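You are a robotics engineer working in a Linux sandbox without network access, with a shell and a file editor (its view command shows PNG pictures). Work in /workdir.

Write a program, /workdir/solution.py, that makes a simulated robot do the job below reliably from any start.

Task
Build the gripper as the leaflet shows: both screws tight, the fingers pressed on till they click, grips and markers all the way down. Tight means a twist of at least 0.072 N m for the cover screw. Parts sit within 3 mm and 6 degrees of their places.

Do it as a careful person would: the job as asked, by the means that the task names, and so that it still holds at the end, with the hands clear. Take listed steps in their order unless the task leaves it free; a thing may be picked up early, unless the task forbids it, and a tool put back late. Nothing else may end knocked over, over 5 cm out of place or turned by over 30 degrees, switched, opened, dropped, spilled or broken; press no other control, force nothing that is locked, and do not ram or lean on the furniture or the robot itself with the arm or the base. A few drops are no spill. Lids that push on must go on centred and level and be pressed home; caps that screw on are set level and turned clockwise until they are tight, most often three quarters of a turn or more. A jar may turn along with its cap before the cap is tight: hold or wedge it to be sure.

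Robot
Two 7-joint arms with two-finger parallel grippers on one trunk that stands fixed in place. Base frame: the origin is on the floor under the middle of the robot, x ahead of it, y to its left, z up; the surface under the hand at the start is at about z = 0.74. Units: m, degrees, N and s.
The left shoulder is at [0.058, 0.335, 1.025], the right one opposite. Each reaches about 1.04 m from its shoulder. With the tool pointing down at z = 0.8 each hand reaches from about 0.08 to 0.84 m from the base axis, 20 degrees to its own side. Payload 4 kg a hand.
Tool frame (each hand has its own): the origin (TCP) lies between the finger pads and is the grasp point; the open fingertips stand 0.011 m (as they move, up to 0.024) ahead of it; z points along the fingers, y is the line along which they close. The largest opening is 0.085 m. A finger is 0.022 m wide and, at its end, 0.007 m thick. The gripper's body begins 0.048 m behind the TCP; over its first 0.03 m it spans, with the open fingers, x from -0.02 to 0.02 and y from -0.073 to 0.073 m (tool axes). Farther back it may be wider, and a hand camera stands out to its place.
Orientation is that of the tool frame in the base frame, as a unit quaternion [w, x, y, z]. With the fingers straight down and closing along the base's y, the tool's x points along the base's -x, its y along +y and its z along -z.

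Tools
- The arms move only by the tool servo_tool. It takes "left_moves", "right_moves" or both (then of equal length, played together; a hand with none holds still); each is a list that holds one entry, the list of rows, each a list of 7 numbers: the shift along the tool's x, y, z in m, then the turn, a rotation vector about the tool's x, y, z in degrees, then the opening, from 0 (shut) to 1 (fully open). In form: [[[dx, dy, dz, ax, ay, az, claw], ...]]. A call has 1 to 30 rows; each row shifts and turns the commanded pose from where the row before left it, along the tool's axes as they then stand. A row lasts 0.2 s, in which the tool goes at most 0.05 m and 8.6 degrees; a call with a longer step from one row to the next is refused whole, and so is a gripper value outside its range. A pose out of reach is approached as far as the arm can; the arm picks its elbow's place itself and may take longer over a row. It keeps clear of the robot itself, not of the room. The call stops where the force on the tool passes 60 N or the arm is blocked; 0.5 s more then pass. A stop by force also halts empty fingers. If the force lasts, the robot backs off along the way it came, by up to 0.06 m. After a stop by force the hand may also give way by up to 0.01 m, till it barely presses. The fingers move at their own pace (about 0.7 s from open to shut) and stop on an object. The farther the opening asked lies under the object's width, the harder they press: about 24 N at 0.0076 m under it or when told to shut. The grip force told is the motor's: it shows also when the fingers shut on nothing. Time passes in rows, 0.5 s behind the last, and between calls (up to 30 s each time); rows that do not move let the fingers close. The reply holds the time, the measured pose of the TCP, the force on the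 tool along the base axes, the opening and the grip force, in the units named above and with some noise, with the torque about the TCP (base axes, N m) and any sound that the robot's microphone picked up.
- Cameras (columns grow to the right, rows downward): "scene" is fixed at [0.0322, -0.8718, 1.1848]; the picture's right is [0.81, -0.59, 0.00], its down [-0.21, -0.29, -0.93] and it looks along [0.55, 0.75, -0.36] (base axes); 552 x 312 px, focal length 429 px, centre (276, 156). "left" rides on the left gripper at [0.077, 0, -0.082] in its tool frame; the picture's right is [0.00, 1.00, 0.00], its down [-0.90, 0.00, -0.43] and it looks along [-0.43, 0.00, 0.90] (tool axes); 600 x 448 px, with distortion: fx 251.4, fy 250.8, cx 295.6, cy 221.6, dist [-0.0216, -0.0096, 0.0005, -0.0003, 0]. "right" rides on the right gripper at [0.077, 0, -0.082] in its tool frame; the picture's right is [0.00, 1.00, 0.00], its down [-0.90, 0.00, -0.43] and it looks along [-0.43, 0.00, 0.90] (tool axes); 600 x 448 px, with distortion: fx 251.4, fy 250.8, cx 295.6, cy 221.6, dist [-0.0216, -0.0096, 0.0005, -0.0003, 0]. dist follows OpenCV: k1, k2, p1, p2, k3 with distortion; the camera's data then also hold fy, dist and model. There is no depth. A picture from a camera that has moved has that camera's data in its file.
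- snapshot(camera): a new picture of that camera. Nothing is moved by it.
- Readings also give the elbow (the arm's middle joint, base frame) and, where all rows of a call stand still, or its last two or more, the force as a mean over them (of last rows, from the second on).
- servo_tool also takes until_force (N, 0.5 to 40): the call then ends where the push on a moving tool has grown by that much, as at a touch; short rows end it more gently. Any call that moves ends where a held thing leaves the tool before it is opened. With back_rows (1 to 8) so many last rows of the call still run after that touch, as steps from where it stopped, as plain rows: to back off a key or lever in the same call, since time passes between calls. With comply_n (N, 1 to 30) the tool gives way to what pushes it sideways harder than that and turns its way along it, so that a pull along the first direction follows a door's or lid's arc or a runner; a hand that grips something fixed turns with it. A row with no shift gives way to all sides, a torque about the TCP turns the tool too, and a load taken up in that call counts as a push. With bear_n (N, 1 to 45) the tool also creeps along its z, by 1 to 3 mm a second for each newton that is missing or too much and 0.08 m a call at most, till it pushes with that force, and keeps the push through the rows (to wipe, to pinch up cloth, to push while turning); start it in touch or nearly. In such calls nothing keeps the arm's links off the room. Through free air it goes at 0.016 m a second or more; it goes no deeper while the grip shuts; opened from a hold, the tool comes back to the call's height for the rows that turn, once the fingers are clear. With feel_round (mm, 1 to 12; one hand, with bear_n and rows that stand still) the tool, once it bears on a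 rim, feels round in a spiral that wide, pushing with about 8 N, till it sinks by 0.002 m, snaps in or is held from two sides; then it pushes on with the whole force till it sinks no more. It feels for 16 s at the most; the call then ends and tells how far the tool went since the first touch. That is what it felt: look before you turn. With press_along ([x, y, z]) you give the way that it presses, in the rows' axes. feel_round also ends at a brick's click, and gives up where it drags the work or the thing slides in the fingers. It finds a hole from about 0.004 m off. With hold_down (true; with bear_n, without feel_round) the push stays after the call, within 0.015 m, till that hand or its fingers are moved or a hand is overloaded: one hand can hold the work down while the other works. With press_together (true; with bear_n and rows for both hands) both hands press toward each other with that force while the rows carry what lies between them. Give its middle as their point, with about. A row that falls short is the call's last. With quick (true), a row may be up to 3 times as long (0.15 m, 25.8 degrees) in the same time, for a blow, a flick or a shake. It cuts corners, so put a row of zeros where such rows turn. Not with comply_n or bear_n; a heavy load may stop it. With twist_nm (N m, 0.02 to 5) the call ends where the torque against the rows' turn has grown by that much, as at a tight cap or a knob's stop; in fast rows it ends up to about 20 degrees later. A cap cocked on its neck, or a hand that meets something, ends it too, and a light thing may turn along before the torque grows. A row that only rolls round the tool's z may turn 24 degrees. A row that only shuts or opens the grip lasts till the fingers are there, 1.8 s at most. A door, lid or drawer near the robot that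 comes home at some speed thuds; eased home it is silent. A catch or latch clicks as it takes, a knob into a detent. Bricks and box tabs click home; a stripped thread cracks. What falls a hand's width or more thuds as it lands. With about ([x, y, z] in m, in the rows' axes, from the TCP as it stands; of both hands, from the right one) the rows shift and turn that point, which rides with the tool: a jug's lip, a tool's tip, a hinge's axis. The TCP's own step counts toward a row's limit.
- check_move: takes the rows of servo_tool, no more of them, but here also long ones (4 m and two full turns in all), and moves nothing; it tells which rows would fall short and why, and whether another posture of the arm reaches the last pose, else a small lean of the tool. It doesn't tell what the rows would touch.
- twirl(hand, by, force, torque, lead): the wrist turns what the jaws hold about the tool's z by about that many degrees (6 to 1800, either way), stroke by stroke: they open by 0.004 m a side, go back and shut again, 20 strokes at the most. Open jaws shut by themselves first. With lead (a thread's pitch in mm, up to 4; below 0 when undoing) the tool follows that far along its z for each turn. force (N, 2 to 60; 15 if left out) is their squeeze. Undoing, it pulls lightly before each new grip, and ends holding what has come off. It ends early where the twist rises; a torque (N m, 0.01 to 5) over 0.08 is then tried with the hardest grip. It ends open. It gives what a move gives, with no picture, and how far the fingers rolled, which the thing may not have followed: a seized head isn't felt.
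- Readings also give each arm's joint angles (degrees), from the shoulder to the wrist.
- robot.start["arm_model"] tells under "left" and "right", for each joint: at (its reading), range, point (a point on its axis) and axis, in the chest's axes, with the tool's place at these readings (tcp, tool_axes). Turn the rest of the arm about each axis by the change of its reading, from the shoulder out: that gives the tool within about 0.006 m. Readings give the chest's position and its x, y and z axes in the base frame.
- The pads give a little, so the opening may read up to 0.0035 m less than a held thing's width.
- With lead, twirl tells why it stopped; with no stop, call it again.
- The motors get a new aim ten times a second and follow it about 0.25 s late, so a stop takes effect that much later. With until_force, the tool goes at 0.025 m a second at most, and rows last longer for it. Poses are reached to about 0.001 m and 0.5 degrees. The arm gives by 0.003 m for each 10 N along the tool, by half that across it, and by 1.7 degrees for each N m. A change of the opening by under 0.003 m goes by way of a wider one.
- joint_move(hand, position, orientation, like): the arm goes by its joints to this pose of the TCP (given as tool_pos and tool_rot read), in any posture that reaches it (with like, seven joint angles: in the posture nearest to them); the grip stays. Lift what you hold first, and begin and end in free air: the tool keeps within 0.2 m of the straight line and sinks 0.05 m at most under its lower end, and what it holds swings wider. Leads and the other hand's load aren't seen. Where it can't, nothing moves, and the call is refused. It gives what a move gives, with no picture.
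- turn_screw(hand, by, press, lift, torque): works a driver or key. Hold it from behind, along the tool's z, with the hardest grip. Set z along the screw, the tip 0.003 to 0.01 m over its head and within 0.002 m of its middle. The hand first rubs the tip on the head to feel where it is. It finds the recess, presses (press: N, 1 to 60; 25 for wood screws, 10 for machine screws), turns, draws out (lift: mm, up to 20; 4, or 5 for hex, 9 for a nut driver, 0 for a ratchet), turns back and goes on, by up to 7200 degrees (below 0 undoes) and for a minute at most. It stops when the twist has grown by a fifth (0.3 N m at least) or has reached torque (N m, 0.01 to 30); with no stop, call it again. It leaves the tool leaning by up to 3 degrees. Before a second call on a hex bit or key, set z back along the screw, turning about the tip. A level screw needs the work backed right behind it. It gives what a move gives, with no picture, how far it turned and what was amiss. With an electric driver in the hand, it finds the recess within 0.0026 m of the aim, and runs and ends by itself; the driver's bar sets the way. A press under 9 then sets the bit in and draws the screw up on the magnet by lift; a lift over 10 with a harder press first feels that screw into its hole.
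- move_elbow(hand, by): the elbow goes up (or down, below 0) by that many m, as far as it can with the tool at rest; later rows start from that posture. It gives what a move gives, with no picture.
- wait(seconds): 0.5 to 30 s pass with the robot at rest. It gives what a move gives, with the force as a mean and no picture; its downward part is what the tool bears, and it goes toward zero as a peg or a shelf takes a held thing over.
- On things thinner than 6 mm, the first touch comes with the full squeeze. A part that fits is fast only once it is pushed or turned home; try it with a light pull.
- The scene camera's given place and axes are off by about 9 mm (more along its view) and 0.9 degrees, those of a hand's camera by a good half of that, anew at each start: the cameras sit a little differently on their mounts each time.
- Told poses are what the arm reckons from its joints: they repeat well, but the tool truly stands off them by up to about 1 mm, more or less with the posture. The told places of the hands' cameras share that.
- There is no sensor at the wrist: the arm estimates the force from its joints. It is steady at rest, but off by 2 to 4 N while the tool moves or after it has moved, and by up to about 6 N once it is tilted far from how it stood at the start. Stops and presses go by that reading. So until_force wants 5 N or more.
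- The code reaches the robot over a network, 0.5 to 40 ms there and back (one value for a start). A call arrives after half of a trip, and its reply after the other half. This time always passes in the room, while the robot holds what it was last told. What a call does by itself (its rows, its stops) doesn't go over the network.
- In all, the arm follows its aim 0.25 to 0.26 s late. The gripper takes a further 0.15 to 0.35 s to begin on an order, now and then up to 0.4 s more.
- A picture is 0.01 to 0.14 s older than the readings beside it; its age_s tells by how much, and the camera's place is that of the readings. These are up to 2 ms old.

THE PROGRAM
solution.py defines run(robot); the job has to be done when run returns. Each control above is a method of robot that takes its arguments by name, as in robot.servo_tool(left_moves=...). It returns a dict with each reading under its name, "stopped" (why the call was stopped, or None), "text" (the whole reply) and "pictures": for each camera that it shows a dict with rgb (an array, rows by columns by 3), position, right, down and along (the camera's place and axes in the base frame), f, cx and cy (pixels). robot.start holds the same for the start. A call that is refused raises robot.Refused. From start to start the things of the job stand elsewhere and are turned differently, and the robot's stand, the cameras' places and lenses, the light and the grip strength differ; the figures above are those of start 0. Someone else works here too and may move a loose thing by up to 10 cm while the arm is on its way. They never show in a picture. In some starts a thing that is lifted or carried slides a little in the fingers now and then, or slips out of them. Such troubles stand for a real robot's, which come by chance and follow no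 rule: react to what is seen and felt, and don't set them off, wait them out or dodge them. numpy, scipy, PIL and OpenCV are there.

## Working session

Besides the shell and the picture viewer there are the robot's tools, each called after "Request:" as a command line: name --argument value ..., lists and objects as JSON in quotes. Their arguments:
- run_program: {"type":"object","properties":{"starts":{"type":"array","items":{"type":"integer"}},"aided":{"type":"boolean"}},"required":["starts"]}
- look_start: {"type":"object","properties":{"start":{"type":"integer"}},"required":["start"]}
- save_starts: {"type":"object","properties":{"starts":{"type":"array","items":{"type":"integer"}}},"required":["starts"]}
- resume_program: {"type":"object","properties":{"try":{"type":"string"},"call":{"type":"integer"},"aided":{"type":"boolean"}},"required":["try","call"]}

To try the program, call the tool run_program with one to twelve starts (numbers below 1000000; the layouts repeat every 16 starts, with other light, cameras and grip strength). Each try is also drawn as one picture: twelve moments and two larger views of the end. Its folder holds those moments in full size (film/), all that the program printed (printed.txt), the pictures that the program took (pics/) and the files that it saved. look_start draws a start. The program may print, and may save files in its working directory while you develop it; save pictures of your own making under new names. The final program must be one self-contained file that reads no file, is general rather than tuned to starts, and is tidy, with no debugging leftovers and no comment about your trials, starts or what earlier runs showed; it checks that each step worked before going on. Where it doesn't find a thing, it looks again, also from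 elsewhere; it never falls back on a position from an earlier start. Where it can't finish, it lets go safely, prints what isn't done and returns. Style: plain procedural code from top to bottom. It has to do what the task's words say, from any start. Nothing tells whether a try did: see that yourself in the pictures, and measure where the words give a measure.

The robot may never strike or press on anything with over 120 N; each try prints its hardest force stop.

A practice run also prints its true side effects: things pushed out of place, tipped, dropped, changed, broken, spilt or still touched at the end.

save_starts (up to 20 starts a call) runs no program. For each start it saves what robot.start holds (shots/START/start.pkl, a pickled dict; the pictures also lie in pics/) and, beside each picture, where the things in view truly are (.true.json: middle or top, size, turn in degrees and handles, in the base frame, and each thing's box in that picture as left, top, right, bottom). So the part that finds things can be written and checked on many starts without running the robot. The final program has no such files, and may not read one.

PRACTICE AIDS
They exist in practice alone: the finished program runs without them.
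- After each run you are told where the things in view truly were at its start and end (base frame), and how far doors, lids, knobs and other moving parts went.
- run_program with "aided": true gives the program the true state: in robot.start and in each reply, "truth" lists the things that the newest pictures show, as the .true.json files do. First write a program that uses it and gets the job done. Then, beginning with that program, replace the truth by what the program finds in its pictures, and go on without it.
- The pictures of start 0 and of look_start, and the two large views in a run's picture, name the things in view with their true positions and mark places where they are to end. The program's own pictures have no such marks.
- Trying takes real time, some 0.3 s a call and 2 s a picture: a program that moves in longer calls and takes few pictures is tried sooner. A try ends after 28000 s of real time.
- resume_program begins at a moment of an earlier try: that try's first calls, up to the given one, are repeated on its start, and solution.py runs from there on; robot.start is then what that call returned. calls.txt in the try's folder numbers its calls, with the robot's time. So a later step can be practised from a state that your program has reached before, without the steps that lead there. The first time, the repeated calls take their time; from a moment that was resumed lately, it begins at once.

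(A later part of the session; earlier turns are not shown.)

```bash
cd /workdir && cat src/c_shapes.py src/d_vision.py
```

```text
# ---------------------------------------------------------------- shapes: convex solids, given in mm

def rect(x0, x1, y0, y1):
    return np.array([[x0, y0], [x1, y0], [x1, y1], [x0, y1]], float)


def disc(radius, x=0.0, corners=24):
    a = np.arange(corners) * 2 * np.pi / corners
    return np.c_[x + radius * np.cos(a), radius * np.sin(a)]


def ring(outline, z):
    return np.c_[outline, np.full(len(outline), z)] * MM


def prism(outline, z0, z1, top=None):
    return np.r_[ring(outline, z0), ring(outline if top is None else top, z1)]


def box(x0, x1, y0, y1, z0, z1):
    return prism(rect(x0, x1, y0, y1), z0, z1)


def capped(x0, x1, y0, y1, z0, z1, c):
    """A box whose top edges are chamfered."""
    return [box(x0, x1, y0, y1, z0, z1 - c), prism(rect(x0, x1, y0, y1), z1 - c, z1, rect(x0 + c, x1 - c, y0 + c, y1 - c))]


def around(solids, times=2):
    """The solids, repeated evenly round the z axis."""
    return [moved(turn("z", 360 * k / times), solid) for k in range(times) for solid in solids]


def normal(polygon):
    spokes = polygon - polygon.mean(-2, keepdims=True)
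    return unit(np.cross(spokes, np.roll(spokes, -1, -2)).sum(-2) * 1e9)


def planes_of(solid):
    """Outward normals and offsets of a solid's sides, bottom and top."""
    n = len(solid) // 2
    i, j = np.arange(n), (np.arange(n) + 1) % n
    sides, ends = solid[np.c_[i, j, n + j, n + i]], solid.reshape(2, n, 3)
    normals, middles = np.r_[normal(sides), normal(ends)], np.r_[sides.mean(1), ends.mean(1)]
    normals *= np.sign(np.sum(normals * (middles - solid.mean(0)), 1))[:, None]
    return np.c_[normals, np.sum(normals * middles, 1)]


def hull_of(solids):
    planes = [planes_of(solid) for solid in solids]
    return np.concatenate(planes), np.cumsum([0] + [len(p) for p in planes[:-1]])


def distance(hull, points):
    """About how far the points are outside a hull; below 0 inside."""
    planes, starts = hull
    return np.maximum.reduceat(points @ planes[:, :3].T - planes[:, 3], starts, 1).min(1)


def hidden(hull, points, eye):
    planes, starts = hull
    rate = (eye - points) @ planes[:, :3].T
    t = (planes[:, 3] - points @ planes[:, :3].T) / np.where(np.abs(rate) < 1e-12, 1e-12, rate)
    enter = np.maximum.reduceat(np.where(rate < 0, t, 0), starts, 1).clip(min=0)
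    leave = np.minimum.reduceat(np.where(rate >= 0, t, 1), starts, 1).clip(max=1)
    return (enter < leave).any(1)


def probes_in(solids, hull):
    """A dozen points spread through a shape's inside, the first of them in its bulk."""
    corners = np.concatenate(solids)
    points = np.stack(np.meshgrid(*np.linspace(corners.min(0), corners.max(0), 21).T), -1).reshape(-1, 3)
    depth = -distance(hull, points)
    chosen = [points[depth.argmax()]]
    points = points[depth >= min(2.5 * MM, 0.4 * depth.max())]
    while len(chosen) < 12:
        chosen.append(points[norm(points[:, None] - chosen).min(1).argmax()])
    return np.array(chosen)


def shape_of(solids, drawings=(), step=1.0):
    """Points along the edges of joined solids and of outlines drawn on them, with what it takes to see them."""
    hull, edges = hull_of(solids), []
    for solid in solids:
        n, faces = len(solid) // 2, planes_of(solid)[:, :3]
        for i in range(n):
            j = (i + 1) % n
            edges += [(solid[i], solid[j], faces[i], faces[n]), (solid[n + i], solid[n + j], faces[i], faces[n + 1]),
                      (solid[i], solid[n + i], faces[i], faces[(i - 1) % n])]
    creases = len(edges)
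    for outline in drawings:
        edges += [(a, b, normal(outline), normal(outline)) for a, b in zip(outline, np.roll(outline, -1, 0))]
    a, b, face, mate = map(np.array, zip(*edges))
    counts = np.maximum(1, np.round(norm(b - a) / (step * MM))).astype(int)
    k = np.repeat(np.arange(len(edges)), counts)
    points = a[k] + (b - a)[k] * np.concatenate([(np.arange(c) + 0.5) / c for c in counts])[:, None]
    along, face, mate, drawn = unit(b - a)[k], face[k], mate[k], k >= creases
    turns = (np.arange(48) + 0.5) * 2 * np.pi / 48
    spokes = face[:, None] * np.cos(turns)[:, None] + np.cross(along, face)[:, None] * np.sin(turns)[:, None]
    inside = np.stack([distance(hull, points + 0.1 * MM * spokes[:, s]) < 1e-9 for s in range(48)], 1)
    share, rounded = inside.mean(1), (np.sum(face * mate, 1) > 0.9) & ~drawn
    keep = np.flatnonzero(drawn | (rounded & (share < 0.55)) | ((np.abs(share - 0.5) > 0.05) & (share < 0.95)))
    keep = np.sort(keep[np.unique(np.round(np.c_[points / MM, np.abs(along)][keep] * 20), axis=0, return_index=True)[1]])
    skin = points + 0.03 * MM * unit((spokes * ~inside[:, :, None]).sum(1))
    return dict(solids=solids, hull=hull, corners=np.concatenate(solids), points=points[keep], along=along[keep],
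                skin=skin[keep], face=face[keep], mate=mate[keep], rounded=rounded[keep], probes=probes_in(solids, hull))


def only(shape, keep):
    return dict(shape, **{key: shape[key][keep] for key in ("points", "along", "skin", "face", "mate", "rounded")})


def merged(pieces):
    """One shape made of several (shape, pose) pieces."""
    solids = [moved(T, solid) for shape, T in pieces for solid in shape["solids"]]
    whole = dict(solids=solids, hull=hull_of(solids), corners=np.concatenate(solids))
    whole["rounded"] = np.concatenate([shape["rounded"] for shape, _ in pieces])
    for key in ("points", "skin", "along", "face", "mate"):
        whole[key] = np.concatenate([shape[key] @ T[:3, :3].T + T[:3, 3] * (key in ("points", "skin")) for shape, T in pieces])
    return whole


def make_shapes():
    """Every part stands on z = 0. A rack's origin is under its post, a finger's in its socket."""
    holes = lambda radius, z: around([ring(disc(radius, 60), z)])
    cog = prism(np.array([[8, -1.6], [11.8, -0.45], [11.8, 0.45], [8, 1.6]]), 0.5, 8.6)
    tooth = np.array([[-1.84, -12.5], [1.84, -12.5], [0.63, -9.2], [-0.63, -9.2]])
    page = turn("y", -60)
    rod = lambda x0, x1, r0, r1: moved(shift(z=0.0105) @ turn("y", 94), prism(disc(r0, corners=16), x0, x1, disc(r1, corners=16)))
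    return dict(
        leaflet=dict(shape_of([prism(np.array([[0, 0], [195, 0], [153, 265]]), -210, 210)[:, [0, 2, 1]]],
                              [moved(page, ring(rect(22.5, 78.5, -195, -57.5), 0.1))], 4),
                     probes=moved(page, ring([(v, u) for v in (32, 69) for u in (-126, -66, -186, -96, -156)], 0))),
        screwdriver=dict(shape_of([rod(-101, -58, 13, 15.5), rod(-58, -9, 15.5, 10.5), rod(-9, 101, 3, 3)], step=2),
                         probes=ring([(x, y) for x in (-55, -15, -93, -35, -75) for y in (-5, 5)], 14)),
        block=shape_of([box(-40, 40, -15.75, 15.75, 0.5, 14.5)], step=1.5),
        housing=shape_of([box(-71, 71, -29, 29, 0.5, 7.8)] + around([
            box(20.6, 71, -29, 29, 7.8, 42.1), box(45.2, 71, -29, 29, 42.1, 52.5), box(21.5, 45.2, 19.3, 29, 42.1, 52.5),
            box(21.5, 45.2, -29, -19.3, 42.1, 52.5), box(-12.3, 12.3, 11.6, 13, 7.8, 14)]), holes(2.6, 52.5), 1.5),
        cover=shape_of([box(-16.1, 16.1, -6.5, 6.5, 0.5, 7.8)] + around([
            box(-71, 71, 6.5, 29, 0.5, 7.8), box(48.1, 71, -6.5, 6.5, 0.5, 7.8)]), holes(2.7, 7.8), 1.5),
        servo=shape_of([box(-20, 20, -11, 11, 0.5, 32.1), prism(disc(4.9), 32.1, 33.8), prism(disc(3), 33.8, 43),
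                        prism(disc(3), 43, 44, disc(2))]),
        pinion=shape_of([prism(disc(8.6, corners=28), 0.5, 9.9)] + around([moved(turn("z", 90), cog)], 14),
                        [ring(disc(3), 9.9)]),
        rack=shape_of([box(-7.7, 63.7, -18.9, -12.5, 0.5, 9.8), box(-7.7, 8, -12.5, 7.2, 0.5, 9.8),
                       *capped(-6, 6, -6, 6, 9.8, 19.4, 1), *capped(-4.55, 4.55, -4.55, 4.55, 19.4, 33.5, 1.2),
                       *[prism(tooth + [10.14 + k * TOOTH / MM, 0], 0.5, 9.8) for k in range(12)]]),
        screw=shape_of([prism(disc(2), 0.3, 15.7), prism(disc(4.3), 15.7, 19.3), prism(disc(4.3), 19.3, 20, disc(3.6))]),
        finger=shape_of([box(-8.55, 8.55, -8.5, 8.5, 0, 13.7), prism(rect(-8.55, 8.55, -8.5, 8.5), 13.7, 36, rect(-4, 8.55, -8.5, 8.5)),
                         *capped(-1.8, 6.26, -6, 6, 36, 54, 1.2), box(-30, -8.55, -7, 7, 9.2, 13.6),
                         box(-24.6, -17.6, -3.5, 3.5, 13.6, 22)]),
        grip=shape_of(capped(-8, 8, -10, 10, 0, 23.9, 2)),
        marker=shape_of([box(-9, 9, -9, 9, 0, 18.1)], [ring(rect(-7.16, 7.16, -7.16, 7.16), 18.1),
                        ring(rect(-5.17, -2.97, -5.17, 5.17), 18.1), ring(rect(-1.09, 5.17, -5.17, 5.17), 18.1)]))


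# ---------------------------------------------------------------- the robot's own hand, in the tool frame

def fingertip(opening):
    """How far the fingertips stand ahead of the TCP."""
    return np.sqrt(0.0575 ** 2 - (opening / 2 - 0.0057) ** 2) - 0.033


def link(half_width, y0, z0, y1, z1, radius):
    """A flat bar between two pivots of the fingers' linkage."""
    ahead = unit(np.array([y1 - y0, z1 - z0])) * radius
    aside = ahead[::-1] * [1, -1]
    outline = np.array([[y0, z0] - ahead - aside, [y1, z1] + ahead - aside, [y1, z1] + ahead + aside, [y0, z0] - ahead + aside])
    return prism(outline, -half_width, half_width)[:, [2, 0, 1]]


def hand_solids(opening, grown=0.0):
    """Both pads first, then the rest of the fingers, the body and the camera."""
    y, tip, g = opening / 2 / MM, fingertip(opening) / MM, grown
    crank = np.arcsin((y - 5.7) / 57.5) - np.arcsin(37 / 57.5)
    elbow = 30.6 + 31.5 * np.cos(crank) + 3.8 * np.sin(crank), -83.5 - 31.5 * np.sin(crank) - 3.8 * np.cos(crank)
    pad = box(-11 - g, 11 + g, y - g, y + 7.5 + g, tip - 37.5, tip + g)
    back = prism(rect(-8 - g, 8 + g, y + 1, y + 15 + g), tip - 46, tip - 9 + g, rect(-7.5 - g, 7.5 + g, y + 1, y + 12 + g))
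    linkage = [link(13.5 + g, y + 7.5, tip - 44.5, y + 25.5, tip - 51, 6.5 + g), link(13.5 + g, y + 25.5, tip - 51, *elbow, 6 + g),
               link(19.5 + g, 13.2, -77.5, y + 7.5, tip - 44.5, 6 + g)]
    return around([pad]) + around([back] + linkage) + [box(-30 - g, 30 + g, -40, 40, -140, -57 + g), box(-62, 40, -45, 45, -220, -100)]


def hand_points(opening):
    """Points on the hand's and its camera's outside, for keeping clear of things."""
    points = []
    for solid in hand_solids(opening) + [box(30, 102, -24, 24, -135, -70)]:
        low, high = solid[:4], solid[4:]
        for a, b in ((low, high), (low, np.roll(low, 1, 0)), (high, np.roll(high, 1, 0)), (high, np.roll(high, 2, 0))):
            steps = np.linspace(0, 1, int(norm(b - a).max() / (0.005 if len(points) < 16 else 0.011)) + 2)
            points.append((a + (b - a) * steps[:, None, None]).reshape(-1, 3))
    return np.concatenate(points)


def pads_shape(opening):
    """The two pads as the hand's own camera sees them: dark faces, cut corners and a light strip on the side."""
    y, tip = opening / 2 / MM, fingertip(opening) / MM
    outline = np.array([[10.9, -37.4], [10.9, -3.4], [7.5, 0], [-7.5, 0], [-10.9, -3.4], [-10.9, -37.4]]) + [0, tip]
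    pad = prism(outline, y + 0.15, y + 6.83)[:, [0, 2, 1]]
    strip = ring(rect(y + 1.57, y + 6.83, tip - 37.4, tip - 3.4), 10.9)[:, [2, 0, 1]]
    shape = shape_of([pad, pad * [1, -1, 1]], [strip, strip * [1, -1, 1]], step=0.7)
    return only(shape, (shape["points"][:, 0] < 10.8 * MM) | (np.abs(shape["points"][:, 1]) > (y + 0.2) * MM))

# ---------------------------------------------------------------- seeing

def look(hand):
    picture = dict(world["robot"].snapshot(camera=hand)["pictures"][hand])
    picture.update(hand=hand, opening=width(hand), load=world["held"][hand], tool=told_camera(picture) @ inv(world["told_mount"][hand]))
    return picture


def camera(picture):
    return picture["tool"] @ world["mount"][picture["hand"]]


def pixels(picture, seen):
    """Where points, given in the camera's axes, fall in the picture."""
    x, y = (seen[..., k] / seen[..., 2].clip(min=0.01) for k in (0, 1))
    k1, k2, p1, p2, k3 = picture.get("dist", [0] * 5)
    r2 = np.minimum(x * x + y * y, 3)
    scale = 1 + k1 * r2 + k2 * r2 ** 2 + k3 * r2 ** 3
    u, v = x * scale + 2 * p1 * x * y + p2 * (r2 + 2 * x * x), y * scale + p1 * (r2 + 2 * y * y) + 2 * p2 * x * y
    return np.stack([picture["f"] * u + picture["cx"], picture.get("fy", picture["f"]) * v + picture["cy"]], -1) - 0.5


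def project(picture, points):
    return pixels(picture, moved(inv(camera(picture)), points))


def rays(picture, uv):
    """The lines of sight of these pixels, in the camera's axes."""
    lens = np.array([[picture["f"], 0, picture["cx"]], [0, picture.get("fy", picture["f"]), picture["cy"]], [0, 0, 1]])
    xy = cv2.undistortPoints(np.reshape(uv, (-1, 1, 2)) + 0.5, lens, np.array(picture.get("dist", [0.0] * 5)))[:, 0]
    return np.c_[xy, np.ones(len(xy))]


def on_level(picture, uv, z):
    """The points at height z that these pixels show."""
    C = camera(picture)
    sight = rays(picture, uv) @ C[:3, :3].T
    return C[:3, 3] + sight * ((z - C[2, 3]) / sight[:, 2].clip(max=-0.05))[:, None]


def in_frame(picture, uv, border=4):
    return ((uv > border) & (uv < np.array(picture["rgb"].shape[1::-1]) - 1 - border)).all(-1)


def smooth(picture):
    if "smooth" not in picture:
        picture["smooth"] = cv2.GaussianBlur(picture["rgb"].astype(np.float32), (0, 0), 0.6)
    return picture["smooth"]


def sample(image, uv):
    uv = uv.astype(np.float32)
    return cv2.remap(image, uv[..., 0], uv[..., 1], cv2.INTER_CUBIC, borderMode=cv2.BORDER_REPLICATE)


def own_hand(picture):
    """The hand as something that hides the view: its hull and pose."""
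    if "hull" not in picture:
        picture["hull"] = hull_of(hand_solids(picture["opening"], grown=0.8)[:-1])
    return picture["hull"], picture["tool"]


def edges_in_view(picture, shape, T, screens=()):
    """Indices of the shape's edge points that the picture shows. Screens are (hull, pose) pairs that may hide them."""
    C = camera(picture)
    eye = moved(inv(T), C[:3, 3])
    sight = eye - shape["points"]
    outline = (np.sum(sight * shape["face"], 1) > 0) != (np.sum(sight * shape["mate"], 1) > 0)
    k = np.flatnonzero((outline | ~shape["rounded"]) & in_frame(picture, project(picture, moved(T, shape["points"]))))
    for hull, S in [(shape["hull"], T), *screens]:
        if len(k):
            k = k[~hidden(hull, moved(inv(S) @ T, shape["skin"][k]), moved(inv(S), C[:3, 3]))]
    return k


def edge_offsets(picture, uv, across, reach):
    """For each point, how far across its edge the picture's nearest clear edge lies, and how strong that is."""
    s = np.arange(-reach - 1.5, reach + 1.51, 0.25)
    line = uv[:, None] + across[:, None] * s[:, None]
    profile = sum(sample(smooth(picture), line + across[:, None, ::-1] * [k, -k]) for k in (-1, 0, 1)) / 3
    slope, s = norm(profile[:, 4:] - profile[:, :-4]) / (profile[:, 2:-2].mean(2) / 255 + 0.25), s[2:-2]
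    peak = (slope[:, 2:-2] >= slope[:, 1:-3]) & (slope[:, 2:-2] >= slope[:, 3:-1])
    merit = peak * np.sqrt(slope[:, 2:-2]) * np.exp(-0.5 * (s[2:-2] / (0.7 * reach)) ** 2)
    k, row = merit.argmax(1) + 2, np.arange(len(uv))
    a, b, c = slope[row, k - 2], slope[row, k], slope[row, k + 2]
    return s[k] + np.clip(0.25 * (a - c) / np.minimum(a - 2 * b + c, -1e-6), -0.25, 0.25), b * (merit.max(1) > 0)


def evidence(picture, shape, T, k, reach):
    """What the picture says about a small motion of the shape in its own axes: normal equations and edge support."""
    if len(k) < 4:
        return np.zeros((6, 6)), np.zeros(6), np.zeros(0)
    M, points = inv(camera(picture)) @ T, shape["points"][k]
    uv = pixels(picture, moved(M, points))
    rates = np.stack([pixels(picture, moved(M, points + 1e-5 * axis)) - uv for axis in np.eye(3)], 1) / 1e-5
    along = np.sum(rates * shape["along"][k][:, :, None], 1)
    across = unit(along)[:, ::-1] * [1, -1]
    offset, strength = edge_offsets(picture, uv, across, reach)
    gain = np.sum(rates * across[:, None], 2)
    jacobian = np.c_[gain, np.cross(points, gain)]
    clear = np.clip((strength - 5) / 15, 0, 1)
    weight = clear * np.clip(norm(along) * MM / 2, 0, 1) / (1 + (offset / (0.3 * reach)) ** 2) / 0.6 ** 2
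    return jacobian.T @ (jacobian * weight[:, None]), jacobian.T @ (weight * offset), clear * (np.abs(offset) < 0.8)


def adjoint(T):
    """Takes a small motion from a pose's own axes into those that the pose is given in."""
    rot, A = T[:3, :3], np.zeros((6, 6))
    A[:3, :3] = A[3:, 3:] = rot
    A[:3, 3:] = np.cross(T[:3, 3], rot.T).T
    return A


def belief(mm, degrees, axes=np.eye(4)):
    """The information matrix of a pose that is known to within so many mm and degrees along given axes."""
    A = adjoint(inv(axes))
    return A.T @ np.diag(1 / np.r_[np.broadcast_to(mm, 3) * MM, np.radians(np.broadcast_to(degrees, 3))] ** 2) @ A


def loosened(H, b, slack):
    """Normal equations after allowing for an error that all their measurements share."""
    gain = np.eye(6) - H @ np.linalg.inv(H + slack)
    return gain @ H, gain @ b


def fit(shape, T, views, expected, sureness, reaches=(3, 2, 1.5, 1.2)):
    """Fits a shape's pose to (picture, screens) views and an expected pose. Returns it and the share of edges found."""
    for n, reach in enumerate(reaches):
        if n % 2 == 0:
            shown = [edges_in_view(picture, shape, T, screens) for picture, screens in views]
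        H, b, support = sureness.copy(), sureness @ untwist(inv(T) @ expected), []
        for (picture, _), k in zip(views, shown):
            more_H, more_b, found = evidence(picture, shape, T, k, reach)
            more_H, more_b = loosened(more_H, more_b, belief(0.12, 0.2))
            H, b, support = H + more_H, b + more_b, [*support, *found]
        T = T @ twist(np.linalg.solve(H, b))
    return T, np.sum(support) / (len(support) + 5)


def edge_maps(picture):
    """For eight directions, how clearly an edge runs across that direction at or beside each pixel."""
    if "edges" not in picture:
        image = smooth(picture)
        du, dv = (cv2.Sobel(image, cv2.CV_32F, k, 1 - k) / 8 / (image.mean(2, keepdims=True) / 255 + 0.25) for k in (1, 0))
        slopes = np.array([norm(du * np.cos(a) + dv * np.sin(a)) for a in np.arange(8, dtype=np.float32) * np.pi / 8])
        clear = np.clip(slopes - 1.3 * np.roll(slopes, 4, 0) - 2, 0, None)
        picture["edges"] = np.array([cv2.GaussianBlur(cv2.dilate(c / (c + 12), np.ones((3, 3))), (0, 0), 0.8) for c in clear])
    return picture["edges"]


def slide(picture, shape, T, screens, span):
    """Slides a shape's edges over the picture, by up to span pixels. Returns the best match and its shift in pixels."""
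    k = edges_in_view(picture, shape, T, screens)
    if len(k) < 8:
        return 0.0, np.zeros(2)
    k = k[::1 + len(k) // 150]
    uv = project(picture, moved(T, shape["points"][k]))
    along = project(picture, moved(T, shape["points"][k] + 1e-4 * shape["along"][k])) - uv
    direction = np.round(np.arctan2(along[:, 0], -along[:, 1]) * 8 / np.pi).astype(int) % 8
    maps, steps = edge_maps(picture), np.arange(-span, span + 1)
    u, v = (np.clip(np.round(uv[:, [n]]).astype(int) + steps, 0, maps.shape[2 - n] - 1) for n in (0, 1))
    match = maps[direction[:, None, None], v[:, :, None], u[:, None, :]].sum(0) / (len(k) + 5)
    return match.max(), steps[list(np.unravel_index(match.argmax(), match.shape))][::-1]


def calibrate(hand, pictures):
    """Finds where a hand's camera really sits, from its open pads in the mean of several pictures."""
    told = world["mount"][hand] = world["told_mount"][hand]
    mean = {key: pictures[0][key] for key in ("f", "fy", "cx", "cy", "dist", "hand") if key in pictures[0]}
    mean.update(rgb=np.mean([picture["rgb"] for picture in pictures], 0), tool=np.eye(4))
    opening = pictures[0]["opening"]
    pads, linkage, sight = pads_shape(opening), hull_of(hand_solids(opening, 0.5)[2:-1]), moved(inv(told), [0, 0, 0])
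    results = []
    for depth in np.arange(-12, 13, 3) * MM:
        T = shift(*told[:3, :3] @ unit(sight) * depth)
        step = slide(mean, pads, T, [(linkage, T)], 28)[1]
        T = shift(*told[:3, :2] @ step * (sight[2] + depth) / mean["f"]) @ T
        for reaches in ((4, 3, 2), (2, 1.5, 1.2, 1.2)):
            T, support = fit(pads, T, [(mean, [(linkage, T)])], np.eye(4), belief(6, 0.35, told), reaches)
        results.append((support, T))
    support, T = max(results, key=lambda result: result[0])
    if support < 0.55:
        raise Trouble("the " + hand + " camera does not show the fingers clearly")
    world["mount"][hand] = inv(T) @ told
    return support
```

```bash
cd /workdir && cat src/e_find.py dev/f_handle_old.py
```

```text
# ---------------------------------------------------------------- finding things on the table

# hue from and to, saturation from and to, brightness (as a share of the ground's) from and to
COLOURS = dict(dark=(0, 360, 0, 0.35, 0, 0.62), pale=(0, 360, 0, 0.26, 0.36, 9), blue=(205, 232, 0.45, 1, 0, 9),
               purple=(240, 310, 0.18, 1, 0, 9), orange=(12, 34, 0.5, 1, 0, 9), brass=(34, 70, 0.42, 1, 0, 9),
               wood=(25, 46, 0.28, 0.6, 0.6, 9), red=(-25, 14, 0.3, 1, 0, 9))
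UNSEEN = -1

# how many there are, in how many ways round each looks the same, and its colours; the largest come first
KINDS = dict(leaflet=(1, 1, "blue"), housing=(1, 2, "dark"), cover=(1, 2, "blue"), screwdriver=(1, 1, "dark red"),
             block=(1, 2, "wood"), servo=(1, 2, "purple pale"), finger=(2, 1, "orange"), pinion=(1, 14, "brass dark"),
             grip=(2, 2, "dark"), rack=(2, 1, "pale"), marker=(2, 4, "pale dark"), screw=(2, 12, "pale dark"))


def shape(thing):
    return thing.get("whole") or world["shapes"][thing["kind"]]


def middle(thing):
    corners = shape(thing)["corners"]
    return moved(thing["pose"], (corners.min(0) + corners.max(0)) / 2)


def apart(things, *but):
    return [thing for thing in things if not any(thing is one for one in but)]


def screens(picture, spot, *but):
    """What can hide a spot in a picture: the hand, what it holds, and the things near by."""
    found = [own_hand(picture)]
    if picture["load"] and apart([picture["load"]], *but):
        found.append((shape(picture["load"])["hull"], picture["tool"] @ picture["load"]["in_hand"]))
    return found + [(shape(thing)["hull"], thing["pose"]) for thing in apart(world["things"], *but)
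                    if norm(middle(thing) - spot) < 0.07 + np.abs(shape(thing)["corners"]).max()]


def dot(radius):
    return cv2.getStructuringElement(cv2.MORPH_ELLIPSE, (2 * radius + 1, 2 * radius + 1))


def covered(picture, hull, T):
    """The pixels in which a hull hides what lies beyond it."""
    rows, columns = picture["rgb"].shape[:2]
    uv = np.stack(np.meshgrid(np.arange(1.5, columns, 4), np.arange(1.5, rows, 4)), -1)
    M = inv(T) @ camera(picture)
    mask = hidden(hull, moved(M, rays(picture, uv) * 0.3), M[:3, 3]).reshape(uv.shape[:2]).astype(np.uint8)
    return cv2.dilate(cv2.resize(mask, (columns, rows), interpolation=cv2.INTER_NEAREST), dot(5)) > 0


def colour_map(picture):
    """For each pixel: 0 on wide plain ground, UNSEEN behind the hand, else a bit for each of the COLOURS that fits."""
    if "colours" not in picture:
        image, hand = cv2.GaussianBlur(picture["rgb"].astype(np.float32), (0, 0), 1.0), covered(picture, *own_hand(picture))
        du, dv = (cv2.Sobel(image, cv2.CV_32F, k, 1 - k) / 8 for k in (1, 0))
        slope = np.sqrt((du ** 2 + dv ** 2).sum(2)) / (image.mean(2) / 255 + 0.25)
        calm = ((slope < max(5.0, 2.8 * np.median(slope[~hand]))) & ~hand).astype(np.uint8)
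        count, patch, stats, _ = cv2.connectedComponentsWithStats(cv2.morphologyEx(calm, cv2.MORPH_OPEN, dot(5)), connectivity=4)
        tint = np.array([np.bincount(patch.ravel(), image[..., k].ravel(), count) for k in range(3)]).T / stats[:, 4:] + 1
        area, light = stats[:, 4] * (np.arange(count) > 0), np.percentile(image[~hand].max(1), 65)
        hue, strength, _ = cv2.cvtColor(tint[None].astype(np.float32), cv2.COLOR_RGB2HSV)[0].T
        wide = (area > 5000) & (strength < np.where(hue < 60, 0.3, 0.46)) & (tint.max(1) > 0.58 * light)
        ground = wide | (area > 250) & (np.abs(np.log(tint[:, None] / tint[wide])).max(2) < 0.1).any(1)
        hue, strength, bright = cv2.split(cv2.cvtColor(smooth(picture), cv2.COLOR_RGB2HSV))
        bits = np.full(hue.shape, 1 << len(COLOURS), np.int16)
        for k, (h0, h1, s0, s1, b0, b1) in enumerate(COLOURS.values()):
            bits[((hue - h0) % 360 <= h1 - h0) & (strength >= s0) & (strength <= s1) & (bright >= b0 * light) & (bright <= b1 * light)] |= 1 << k
        bits[ground[patch]] = 0
        bits[hand] = UNSEEN
        picture["colours"] = bits
    return picture["colours"]


def silhouette(picture, things):
    blot = np.zeros(picture["rgb"].shape[:2], np.uint8)
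    for thing in things:
        view = inv(camera(picture)) @ thing["pose"]
        for solid in shape(thing)["solids"]:
            if np.ptp(solid, axis=0).max() > 0.15:
                solid = np.linspace(solid[:, None], solid, 12).reshape(-1, 3)
            seen = moved(view, solid)
            seen = seen[norm(seen[:, :2]) < 1.7 * seen[:, 2]]
            if len(seen) > 2:
                cv2.fillConvexPoly(blot, cv2.convexHull(np.round(pixels(picture, seen)).astype(np.int32)), 1)
    return blot


def unexplained(picture):
    """The colour map without the things that are known."""
    return np.where(cv2.dilate(silhouette(picture, world["things"]), dot(3)) > 0, UNSEEN, colour_map(picture))


def standing_free(thing, maps):
    """The share of plain ground in a band round a thing."""
    band = [0]
    for picture, colours in maps:
        blot, size = silhouette(picture, [thing]), int(picture["f"] * 0.01 / norm(camera(picture)[:3, 3] - middle(thing))) + 3
        band += list(colours[(cv2.dilate(blot, dot(size + 4)) > cv2.dilate(blot, dot(size))) & (colours != UNSEEN)] == 0)
    return np.mean(band)


def showing(maps, points, bits):
    """For each point, in how many of the (picture, colour map) pairs it shows one of these colours, and how many show it."""
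    yes, seen = np.zeros(len(points)), np.zeros(len(points))
    for picture, colours in maps:
        near = np.flatnonzero(norm(points - camera(picture)[:3, 3]) < 0.5)
        uv = project(picture, points[near])
        inside = in_frame(picture, uv, 1)
        found = colours[tuple(np.round(uv[inside]).astype(int).T[::-1])]
        seen[near[inside]] += found != UNSEEN
        yes[near[inside]] += (found != UNSEEN) & (found & bits > 0)
    return yes, seen


def table_grid(low, high, z, step=0.002):
    return np.stack(np.meshgrid(np.arange(low[0], high[0], step), np.arange(low[1], high[1], step), [z], indexing="ij"), -1)[:, :, 0]


def best_views(maps, spot, most=4):
    """The pictures that show a spot best."""
    clear = [picture for picture, _ in maps if showing([(picture, colour_map(picture))], spot[None], 0)[1][0]]
    return sorted(clear, key=lambda picture: norm(camera(picture)[:3, 3] - spot))[:most]


def edge_match(pictures, model, T, shifts):
    """How well a shape's edges match the pictures at each of several shifts from a pose."""
    total, count = np.zeros(len(shifts)), 8
    for picture in pictures:
        k = edges_in_view(picture, model, T, [own_hand(picture)])
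        points = moved(T, model["points"][k])
        along = project(picture, points + 1e-4 * model["along"][k] @ T[:3, :3].T) - project(picture, points)
        direction = np.round(np.arctan2(along[:, 0], -along[:, 1]) * 8 / np.pi).astype(int) % 8
        maps, uv = edge_maps(picture), np.round(project(picture, points + shifts[:, None])).astype(int)
        total += maps[direction, uv[..., 1].clip(0, maps.shape[1] - 1), uv[..., 0].clip(0, maps.shape[2] - 1)].sum(1)
        count += len(k)
    return total / count


def guesses(kind, rest, maps, low, high):
    """Poses, with their rating, at which a kind of thing resting in one way fits the pictures' colours and edges."""
    model, (_, turns, colours) = world["shapes"][kind], KINDS[kind]
    bits = [1 << list(COLOURS).index(colour) for colour in colours.split()]
    probes, found = moved(rest, model["probes"]), []
    cells = table_grid(low, high, world["table"] + probes[0, 2]).reshape(-1, 3)
    yes, seen = showing(maps, cells, sum(bits))
    cells = cells[(yes > 0.7 * seen) & (seen >= min(2, (len(maps) + 1) // 2))]
    cells = cells[np.max([showing(maps, cells + step, bits[0])[0] for step in np.r_[np.eye(3), -np.eye(3)] * 0.006], 0) > 0]
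    sparse = only(model, slice(None, None, 1 + len(model["points"]) // 220))
    span = 360 / turns if lean(rest) < 1 else 360
    reach = min(0.08, norm((moved(rest, model["corners"]) - probes[0])[:, :2]).max())
    for yaw in np.linspace(0, span, int(np.ceil(np.radians(span) * reach / 0.0035)), endpoint=False):
        spots, misses, spokes = cells, np.zeros(len(cells)), moved(turn("z", yaw), probes - probes[0])
        for spoke in spokes[1:]:
            yes, seen = showing(maps, spots + spoke, sum(bits))
            misses = misses + 1 - (yes + 0.3) / (seen + 0.5) / 0.95
            spots, misses = spots[misses < 2.6], misses[misses < 2.6]
        tiles = np.unique(np.round(spots / 0.06), axis=0, return_inverse=True)[1].ravel()
        for tile in np.unique(tiles):
            group = spots[tiles == tile]
            T = shift(*group.mean(0)) @ turn("z", yaw) @ shift(*-probes[0]) @ rest
            match = edge_match(best_views(maps, group.mean(0)), sparse, T, group - group.mean(0)) - 0.04 * misses[tiles == tile]
            found.append((match.max(), shift(*group[match.argmax()] - group.mean(0)) @ T))
    return found


def level(thing, T):
    """The pose that a thing would have if it rested level on the table."""
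    rest = thing["rest"]
    at = T @ inv(rest)
    return shift(at[0, 3], at[1, 3], world["table"]) @ turn("z", heading(at)) @ rest


def measure(thing, pictures, start=None, reaches=(3, 2, 1.5, 1.2)):
    """Fits the pose of a thing on the table to pictures; returns the pose and the share of its edges found."""
    T = thing["pose"] if start is None else start
    views = [(picture, screens(picture, T[:3, 3], thing)) for picture in pictures]
    return fit(shape(thing), T, views, level(thing, T), belief([20, 20, 1.2], [1.5, 1.5, 20], inv(thing["rest"])), reaches)


def find(kind, pictures, low, high, rests=(np.eye(4),)):
    """New things of a kind within a patch of the table, the likeliest first."""
    maps = [(picture, unexplained(picture)) for picture in pictures]
    options = [(match, T, rest) for rest in rests for match, T in guesses(kind, rest, maps, low, high)]
    tried, found = [], []
    for match, T, rest in sorted(options, key=lambda option: -option[0]):
        near = [S for S in tried if norm(T[:3, 3] - S[:3, 3]) < 0.03]
        if len(tried) < 14 and len(near) < 4 and all(norm(T[:3, 3] - S[:3, 3]) > 0.004 or angle(S, T) > 25 for S in near):
            tried.append(T)
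            thing = dict(kind=kind, pose=T, rest=rest)
            views = best_views(maps, moved(T, shape(thing)["probes"][0]))
            thing["pose"], support = measure(thing, views)
            free = 1 if kind == "leaflet" else standing_free(thing, [pair for pair in maps if any(pair[0] is one for one in views)])
            thing["rating"] = (match + support) / 2 * min(1, 0.4 + free)
            say("guess", thing, match, support, free)
            found.append(thing)
    distinct = []
    for thing in sorted(found, key=lambda thing: -thing["rating"]):
        if all(distance(shape(one)["hull"], moved(inv(one["pose"]) @ thing["pose"], shape(thing)["probes"])).min() > 0.004 for one in distinct):
            distinct.append(thing)
    return distinct

# ---------------------------------------------------------------- the parts and their places

# turns: how many ways round a part looks the same. grasps: x, y and height of the fingertips, the hand's turn, the width.
PARTS = dict(
    housing=dict(turns=2, grasps=[(x, 0, 20, 0, 58) for x in (32, -32)]),
    servo=dict(turns=2, grasps=[(0, 0, 17, 0, 22)]),
    pinion=dict(turns=14, grasps=[(0, 0, 1.8, 90, 23)]),
    rack=dict(turns=1, grasps=[(0, 0, 20.5, yaw, 9.1) for yaw in (90, 270)]),
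    cover=dict(turns=2, grasps=[(0, 0, 1.8, 0, 58)]),
    screw=dict(turns=12, grasps=[(0, 0, 16.3, 0, 8.9)]),
    finger=dict(turns=1, grasps=[(1, 0, 14, yaw, 17) for yaw in (0, 180)]),
    grip=dict(turns=2, grasps=[(0, 0, 6, 0, 20), (0, 0, 6, 90, 16)]),
    marker=dict(turns=1, grasps=[(x, 0, 6, yaw, 18) for x in (0, -3, 3) for yaw in (0, 180)]))


def shape(thing):
    return thing.get("whole") or world["shapes"][thing["kind"]]


def alike(kind):
    return [turn("z", 360 * k / PARTS[kind]["turns"]) for k in range(PARTS[kind]["turns"])]


def housing():
    return next(thing for thing in world["things"] if thing["kind"] == "housing")


def rebuild():
    """Makes the housing and what is fitted to it one thing."""
    pieces = [(world["shapes"]["housing"], np.eye(4))] + [(shape(part), part["seat"]) for part in world["built"]]
    housing()["whole"] = merged(pieces)


def screens(picture, *but):
    """What can hide something in a picture: the hand, what it holds, and the things near by."""
    found = [own_hand(picture)]
    held = world["held"][picture["hand"]]
    if held and not any(held is thing for thing in but):
        found.append((shape(held)["hull"], picture["tool"] @ held["in_hand"]))
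    spot = but[0]["pose"][:3, 3]
    return found + [(shape(thing)["hull"], thing["pose"]) for thing in world["things"]
                    if norm(thing["pose"][:3, 3] - spot) < 0.16 and not any(thing is one for one in but)]


def clearance(T, points, *but):
    """The least distance between points that ride with a pose and the known things."""
    least = 0.1
    for thing in world["things"]:
        if norm(thing["pose"][:3, 3] - T[:3, 3]) < 0.2 + np.abs(shape(thing)["corners"]).max() and not any(thing is one for one in but):
            least = min(least, distance(shape(thing)["hull"], moved(inv(thing["pose"]) @ T, points)).min())
    return least


def cruise():
    """A height of the TCP at which the hand and its load pass over all the parts."""
    return max([world["table"] + 0.055] + [moved(thing["pose"], shape(thing)["corners"])[:, 2].max()
                                          for thing in world["things"] if thing["kind"] in PARTS]) + 0.075


def grasp_pose(grasp):
    x, y, z, yaw, wide = grasp
    return tool_down((x * MM, y * MM, z * MM + fingertip(wide * MM)), yaw)


def crowding(gap):
    return np.inf if gap < 0.4 * MM else 3 * max(0.0, 1 - gap / 0.008) ** 2


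def effort(hand, T):
    if norm((T @ shift(z=-0.31))[:3, 3] - shoulder(hand)) > 0.74:
        return np.inf
    return route(hand, world["aim"][hand], joints(hand), T, cruise())[0]


def plan_pick(thing, seat):
    """The best hand, tool pose, width and opening to take a thing so that it can be put on its seat."""
    best = np.inf, None
    for grasp in PARTS[thing["kind"]]["grasps"]:
        wide, holds = grasp[4] * MM, [S @ grasp_pose(grasp) for S in alike(thing["kind"])]
        points = {extra: hand_points(wide + extra) for extra in (0.022, 0.012, 0.006)}
        taking = [min((crowding(clearance(thing["pose"] @ G, points[extra], thing)) + (0.022 - extra) * 60, -extra)
                      for extra in points) for G in holds]
        putting = [crowding(clearance(seat @ G, points[0.006], thing)) for G in holds]
        for hand in HANDS:
            cost, extra, k = min((cost + effort(hand, thing["pose"] @ G) if cost < np.inf else cost, extra, k)
                                 for k, (G, (cost, extra)) in enumerate(zip(holds, taking)))
            if cost < best[0]:
                cost += min(more + effort(hand, seat @ G) if more < np.inf else more for G, more in zip(holds, putting))
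                best = min(best, (cost, (hand, holds[k], wide, wide - extra)), key=lambda option: option[0])
    return best[1]


def on_table(T):
    """The pose that a thing would have if it stood level on the table."""
    return shift(T[0, 3], T[1, 3], world["table"]) @ turn("z", heading(T))


def search(picture, thing, poses, span):
    """Slides a thing over a picture from each of several poses; returns the poses that match, the best first."""
    found, hiding = [], screens(picture, thing)
    for T in poses:
        match, step = slide(picture, shape(thing), T, hiding, span)
        middle = moved(T, shape(thing)["corners"].mean(0))
        found.append((match, shift(*on_level(picture, project(picture, middle) + step, middle[2])[0] - middle) @ T))
    return [T for match, T in sorted(found, key=lambda result: -result[0])]


def measure(thing, pictures, start=None, reaches=(3, 2, 1.5, 1.2)):
    """Fits the pose of a thing on the table to pictures; returns the pose and the share of its edges found."""
    T = thing["pose"] if start is None else start
    views = [(picture, screens(picture, thing)) for picture in pictures]
    return fit(shape(thing), T, views, on_table(T), belief([20, 20, 1.2], [1.5, 1.5, 20]), reaches)


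def relocate(thing, picture):
    """Looks for a thing about where it is believed to be, and notes its pose."""
    starts = search(picture, thing, [thing["pose"] @ turn("z", a) for a in (0, -8, 8, -16, 16)], 14)[:3]
    T, support = max((measure(thing, [picture], T) for T in starts), key=lambda result: result[1])
    say("relocate", thing, T, support)
    if support < 0.4:
        raise Trouble("the " + thing["kind"] + " is not where it was")
    thing["pose"] = T


def pick(thing, hand, hold, wide, opening):
    park(other(hand))
    travel(hand, thing["pose"] @ hold @ shift(z=-0.065), cruise(), opening)
    above = look(hand)
    relocate(thing, above)
    move(hand, thing["pose"] @ hold @ shift(z=-0.02))
    if move(hand, thing["pose"] @ hold @ shift(z=-0.003), step=0.004, until_force=8, still=1):
        raise Trouble("something is in the fingers' way")
    T, support = measure(thing, [above, look(hand)])
    say("between", thing, T, support)
    thing["pose"] = T
    settle(hand, T @ hold)
    play(hand, [], 0.0, still=2)
    say("width", width(hand), wide)
    if not -3.5 * MM < width(hand) - wide < 1.5 * MM:
        play(hand, [], opening, still=2)
        raise Trouble("the fingers did not close on the " + thing["kind"])
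    thing["in_hand"] = inv(tool(hand)) @ T
    thing["in_hand"][1, 3] = inv(hold)[1, 3]
    world["things"] = [one for one in world["things"] if one is not thing]
    world["held"][hand] = thing
    move(hand, shift(z=0.02) @ world["aim"][hand], step=0.007)


def check_hold(hand, picture):
    thing = world["held"][hand]
    thing["pose"] = picture["tool"] @ thing["in_hand"]
    sureness = belief([1.5, 0.3, 0.3], [0.7, 2, 1.5], inv(thing["in_hand"]) @ shift(z=0.015))
    T, support = fit(shape(thing), thing["pose"], [(picture, screens(picture, thing))], thing["pose"], sureness)
    say("hold", thing, T, support, picture["tool"])
    thing["in_hand"] = inv(picture["tool"]) @ T


def check_work(pictures, parent=None):
    base = housing()
    views = [(picture, screens(picture, base)) for picture in pictures]
    T, support = fit(shape(base), base["pose"], views, base["pose"], belief([5, 5, 0.5], [0.3, 0.3, 5]))
    say("work", base, T, support)
    base["pose"] = T
    if parent:
        check_part(parent, pictures, belief([0.6, 0.4, 0.15], [0.4, 0.4, 1.5]))


def check_part(part, pictures, sureness):
    base = housing()
    rest = merged([(world["shapes"]["housing"], np.eye(4))] + [(shape(one), one["seat"]) for one in world["built"] if one is not part])
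    part["pose"] = base["pose"] @ part["seat"]
    views = [(picture, screens(picture, base) + [(rest["hull"], base["pose"])]) for picture in pictures]
    T, support = fit(shape(part), part["pose"], views, part["pose"], sureness)
    say("part", part, T, support, base["pose"])
    part["seat"] = inv(base["pose"]) @ T
    rebuild()
    return support
```

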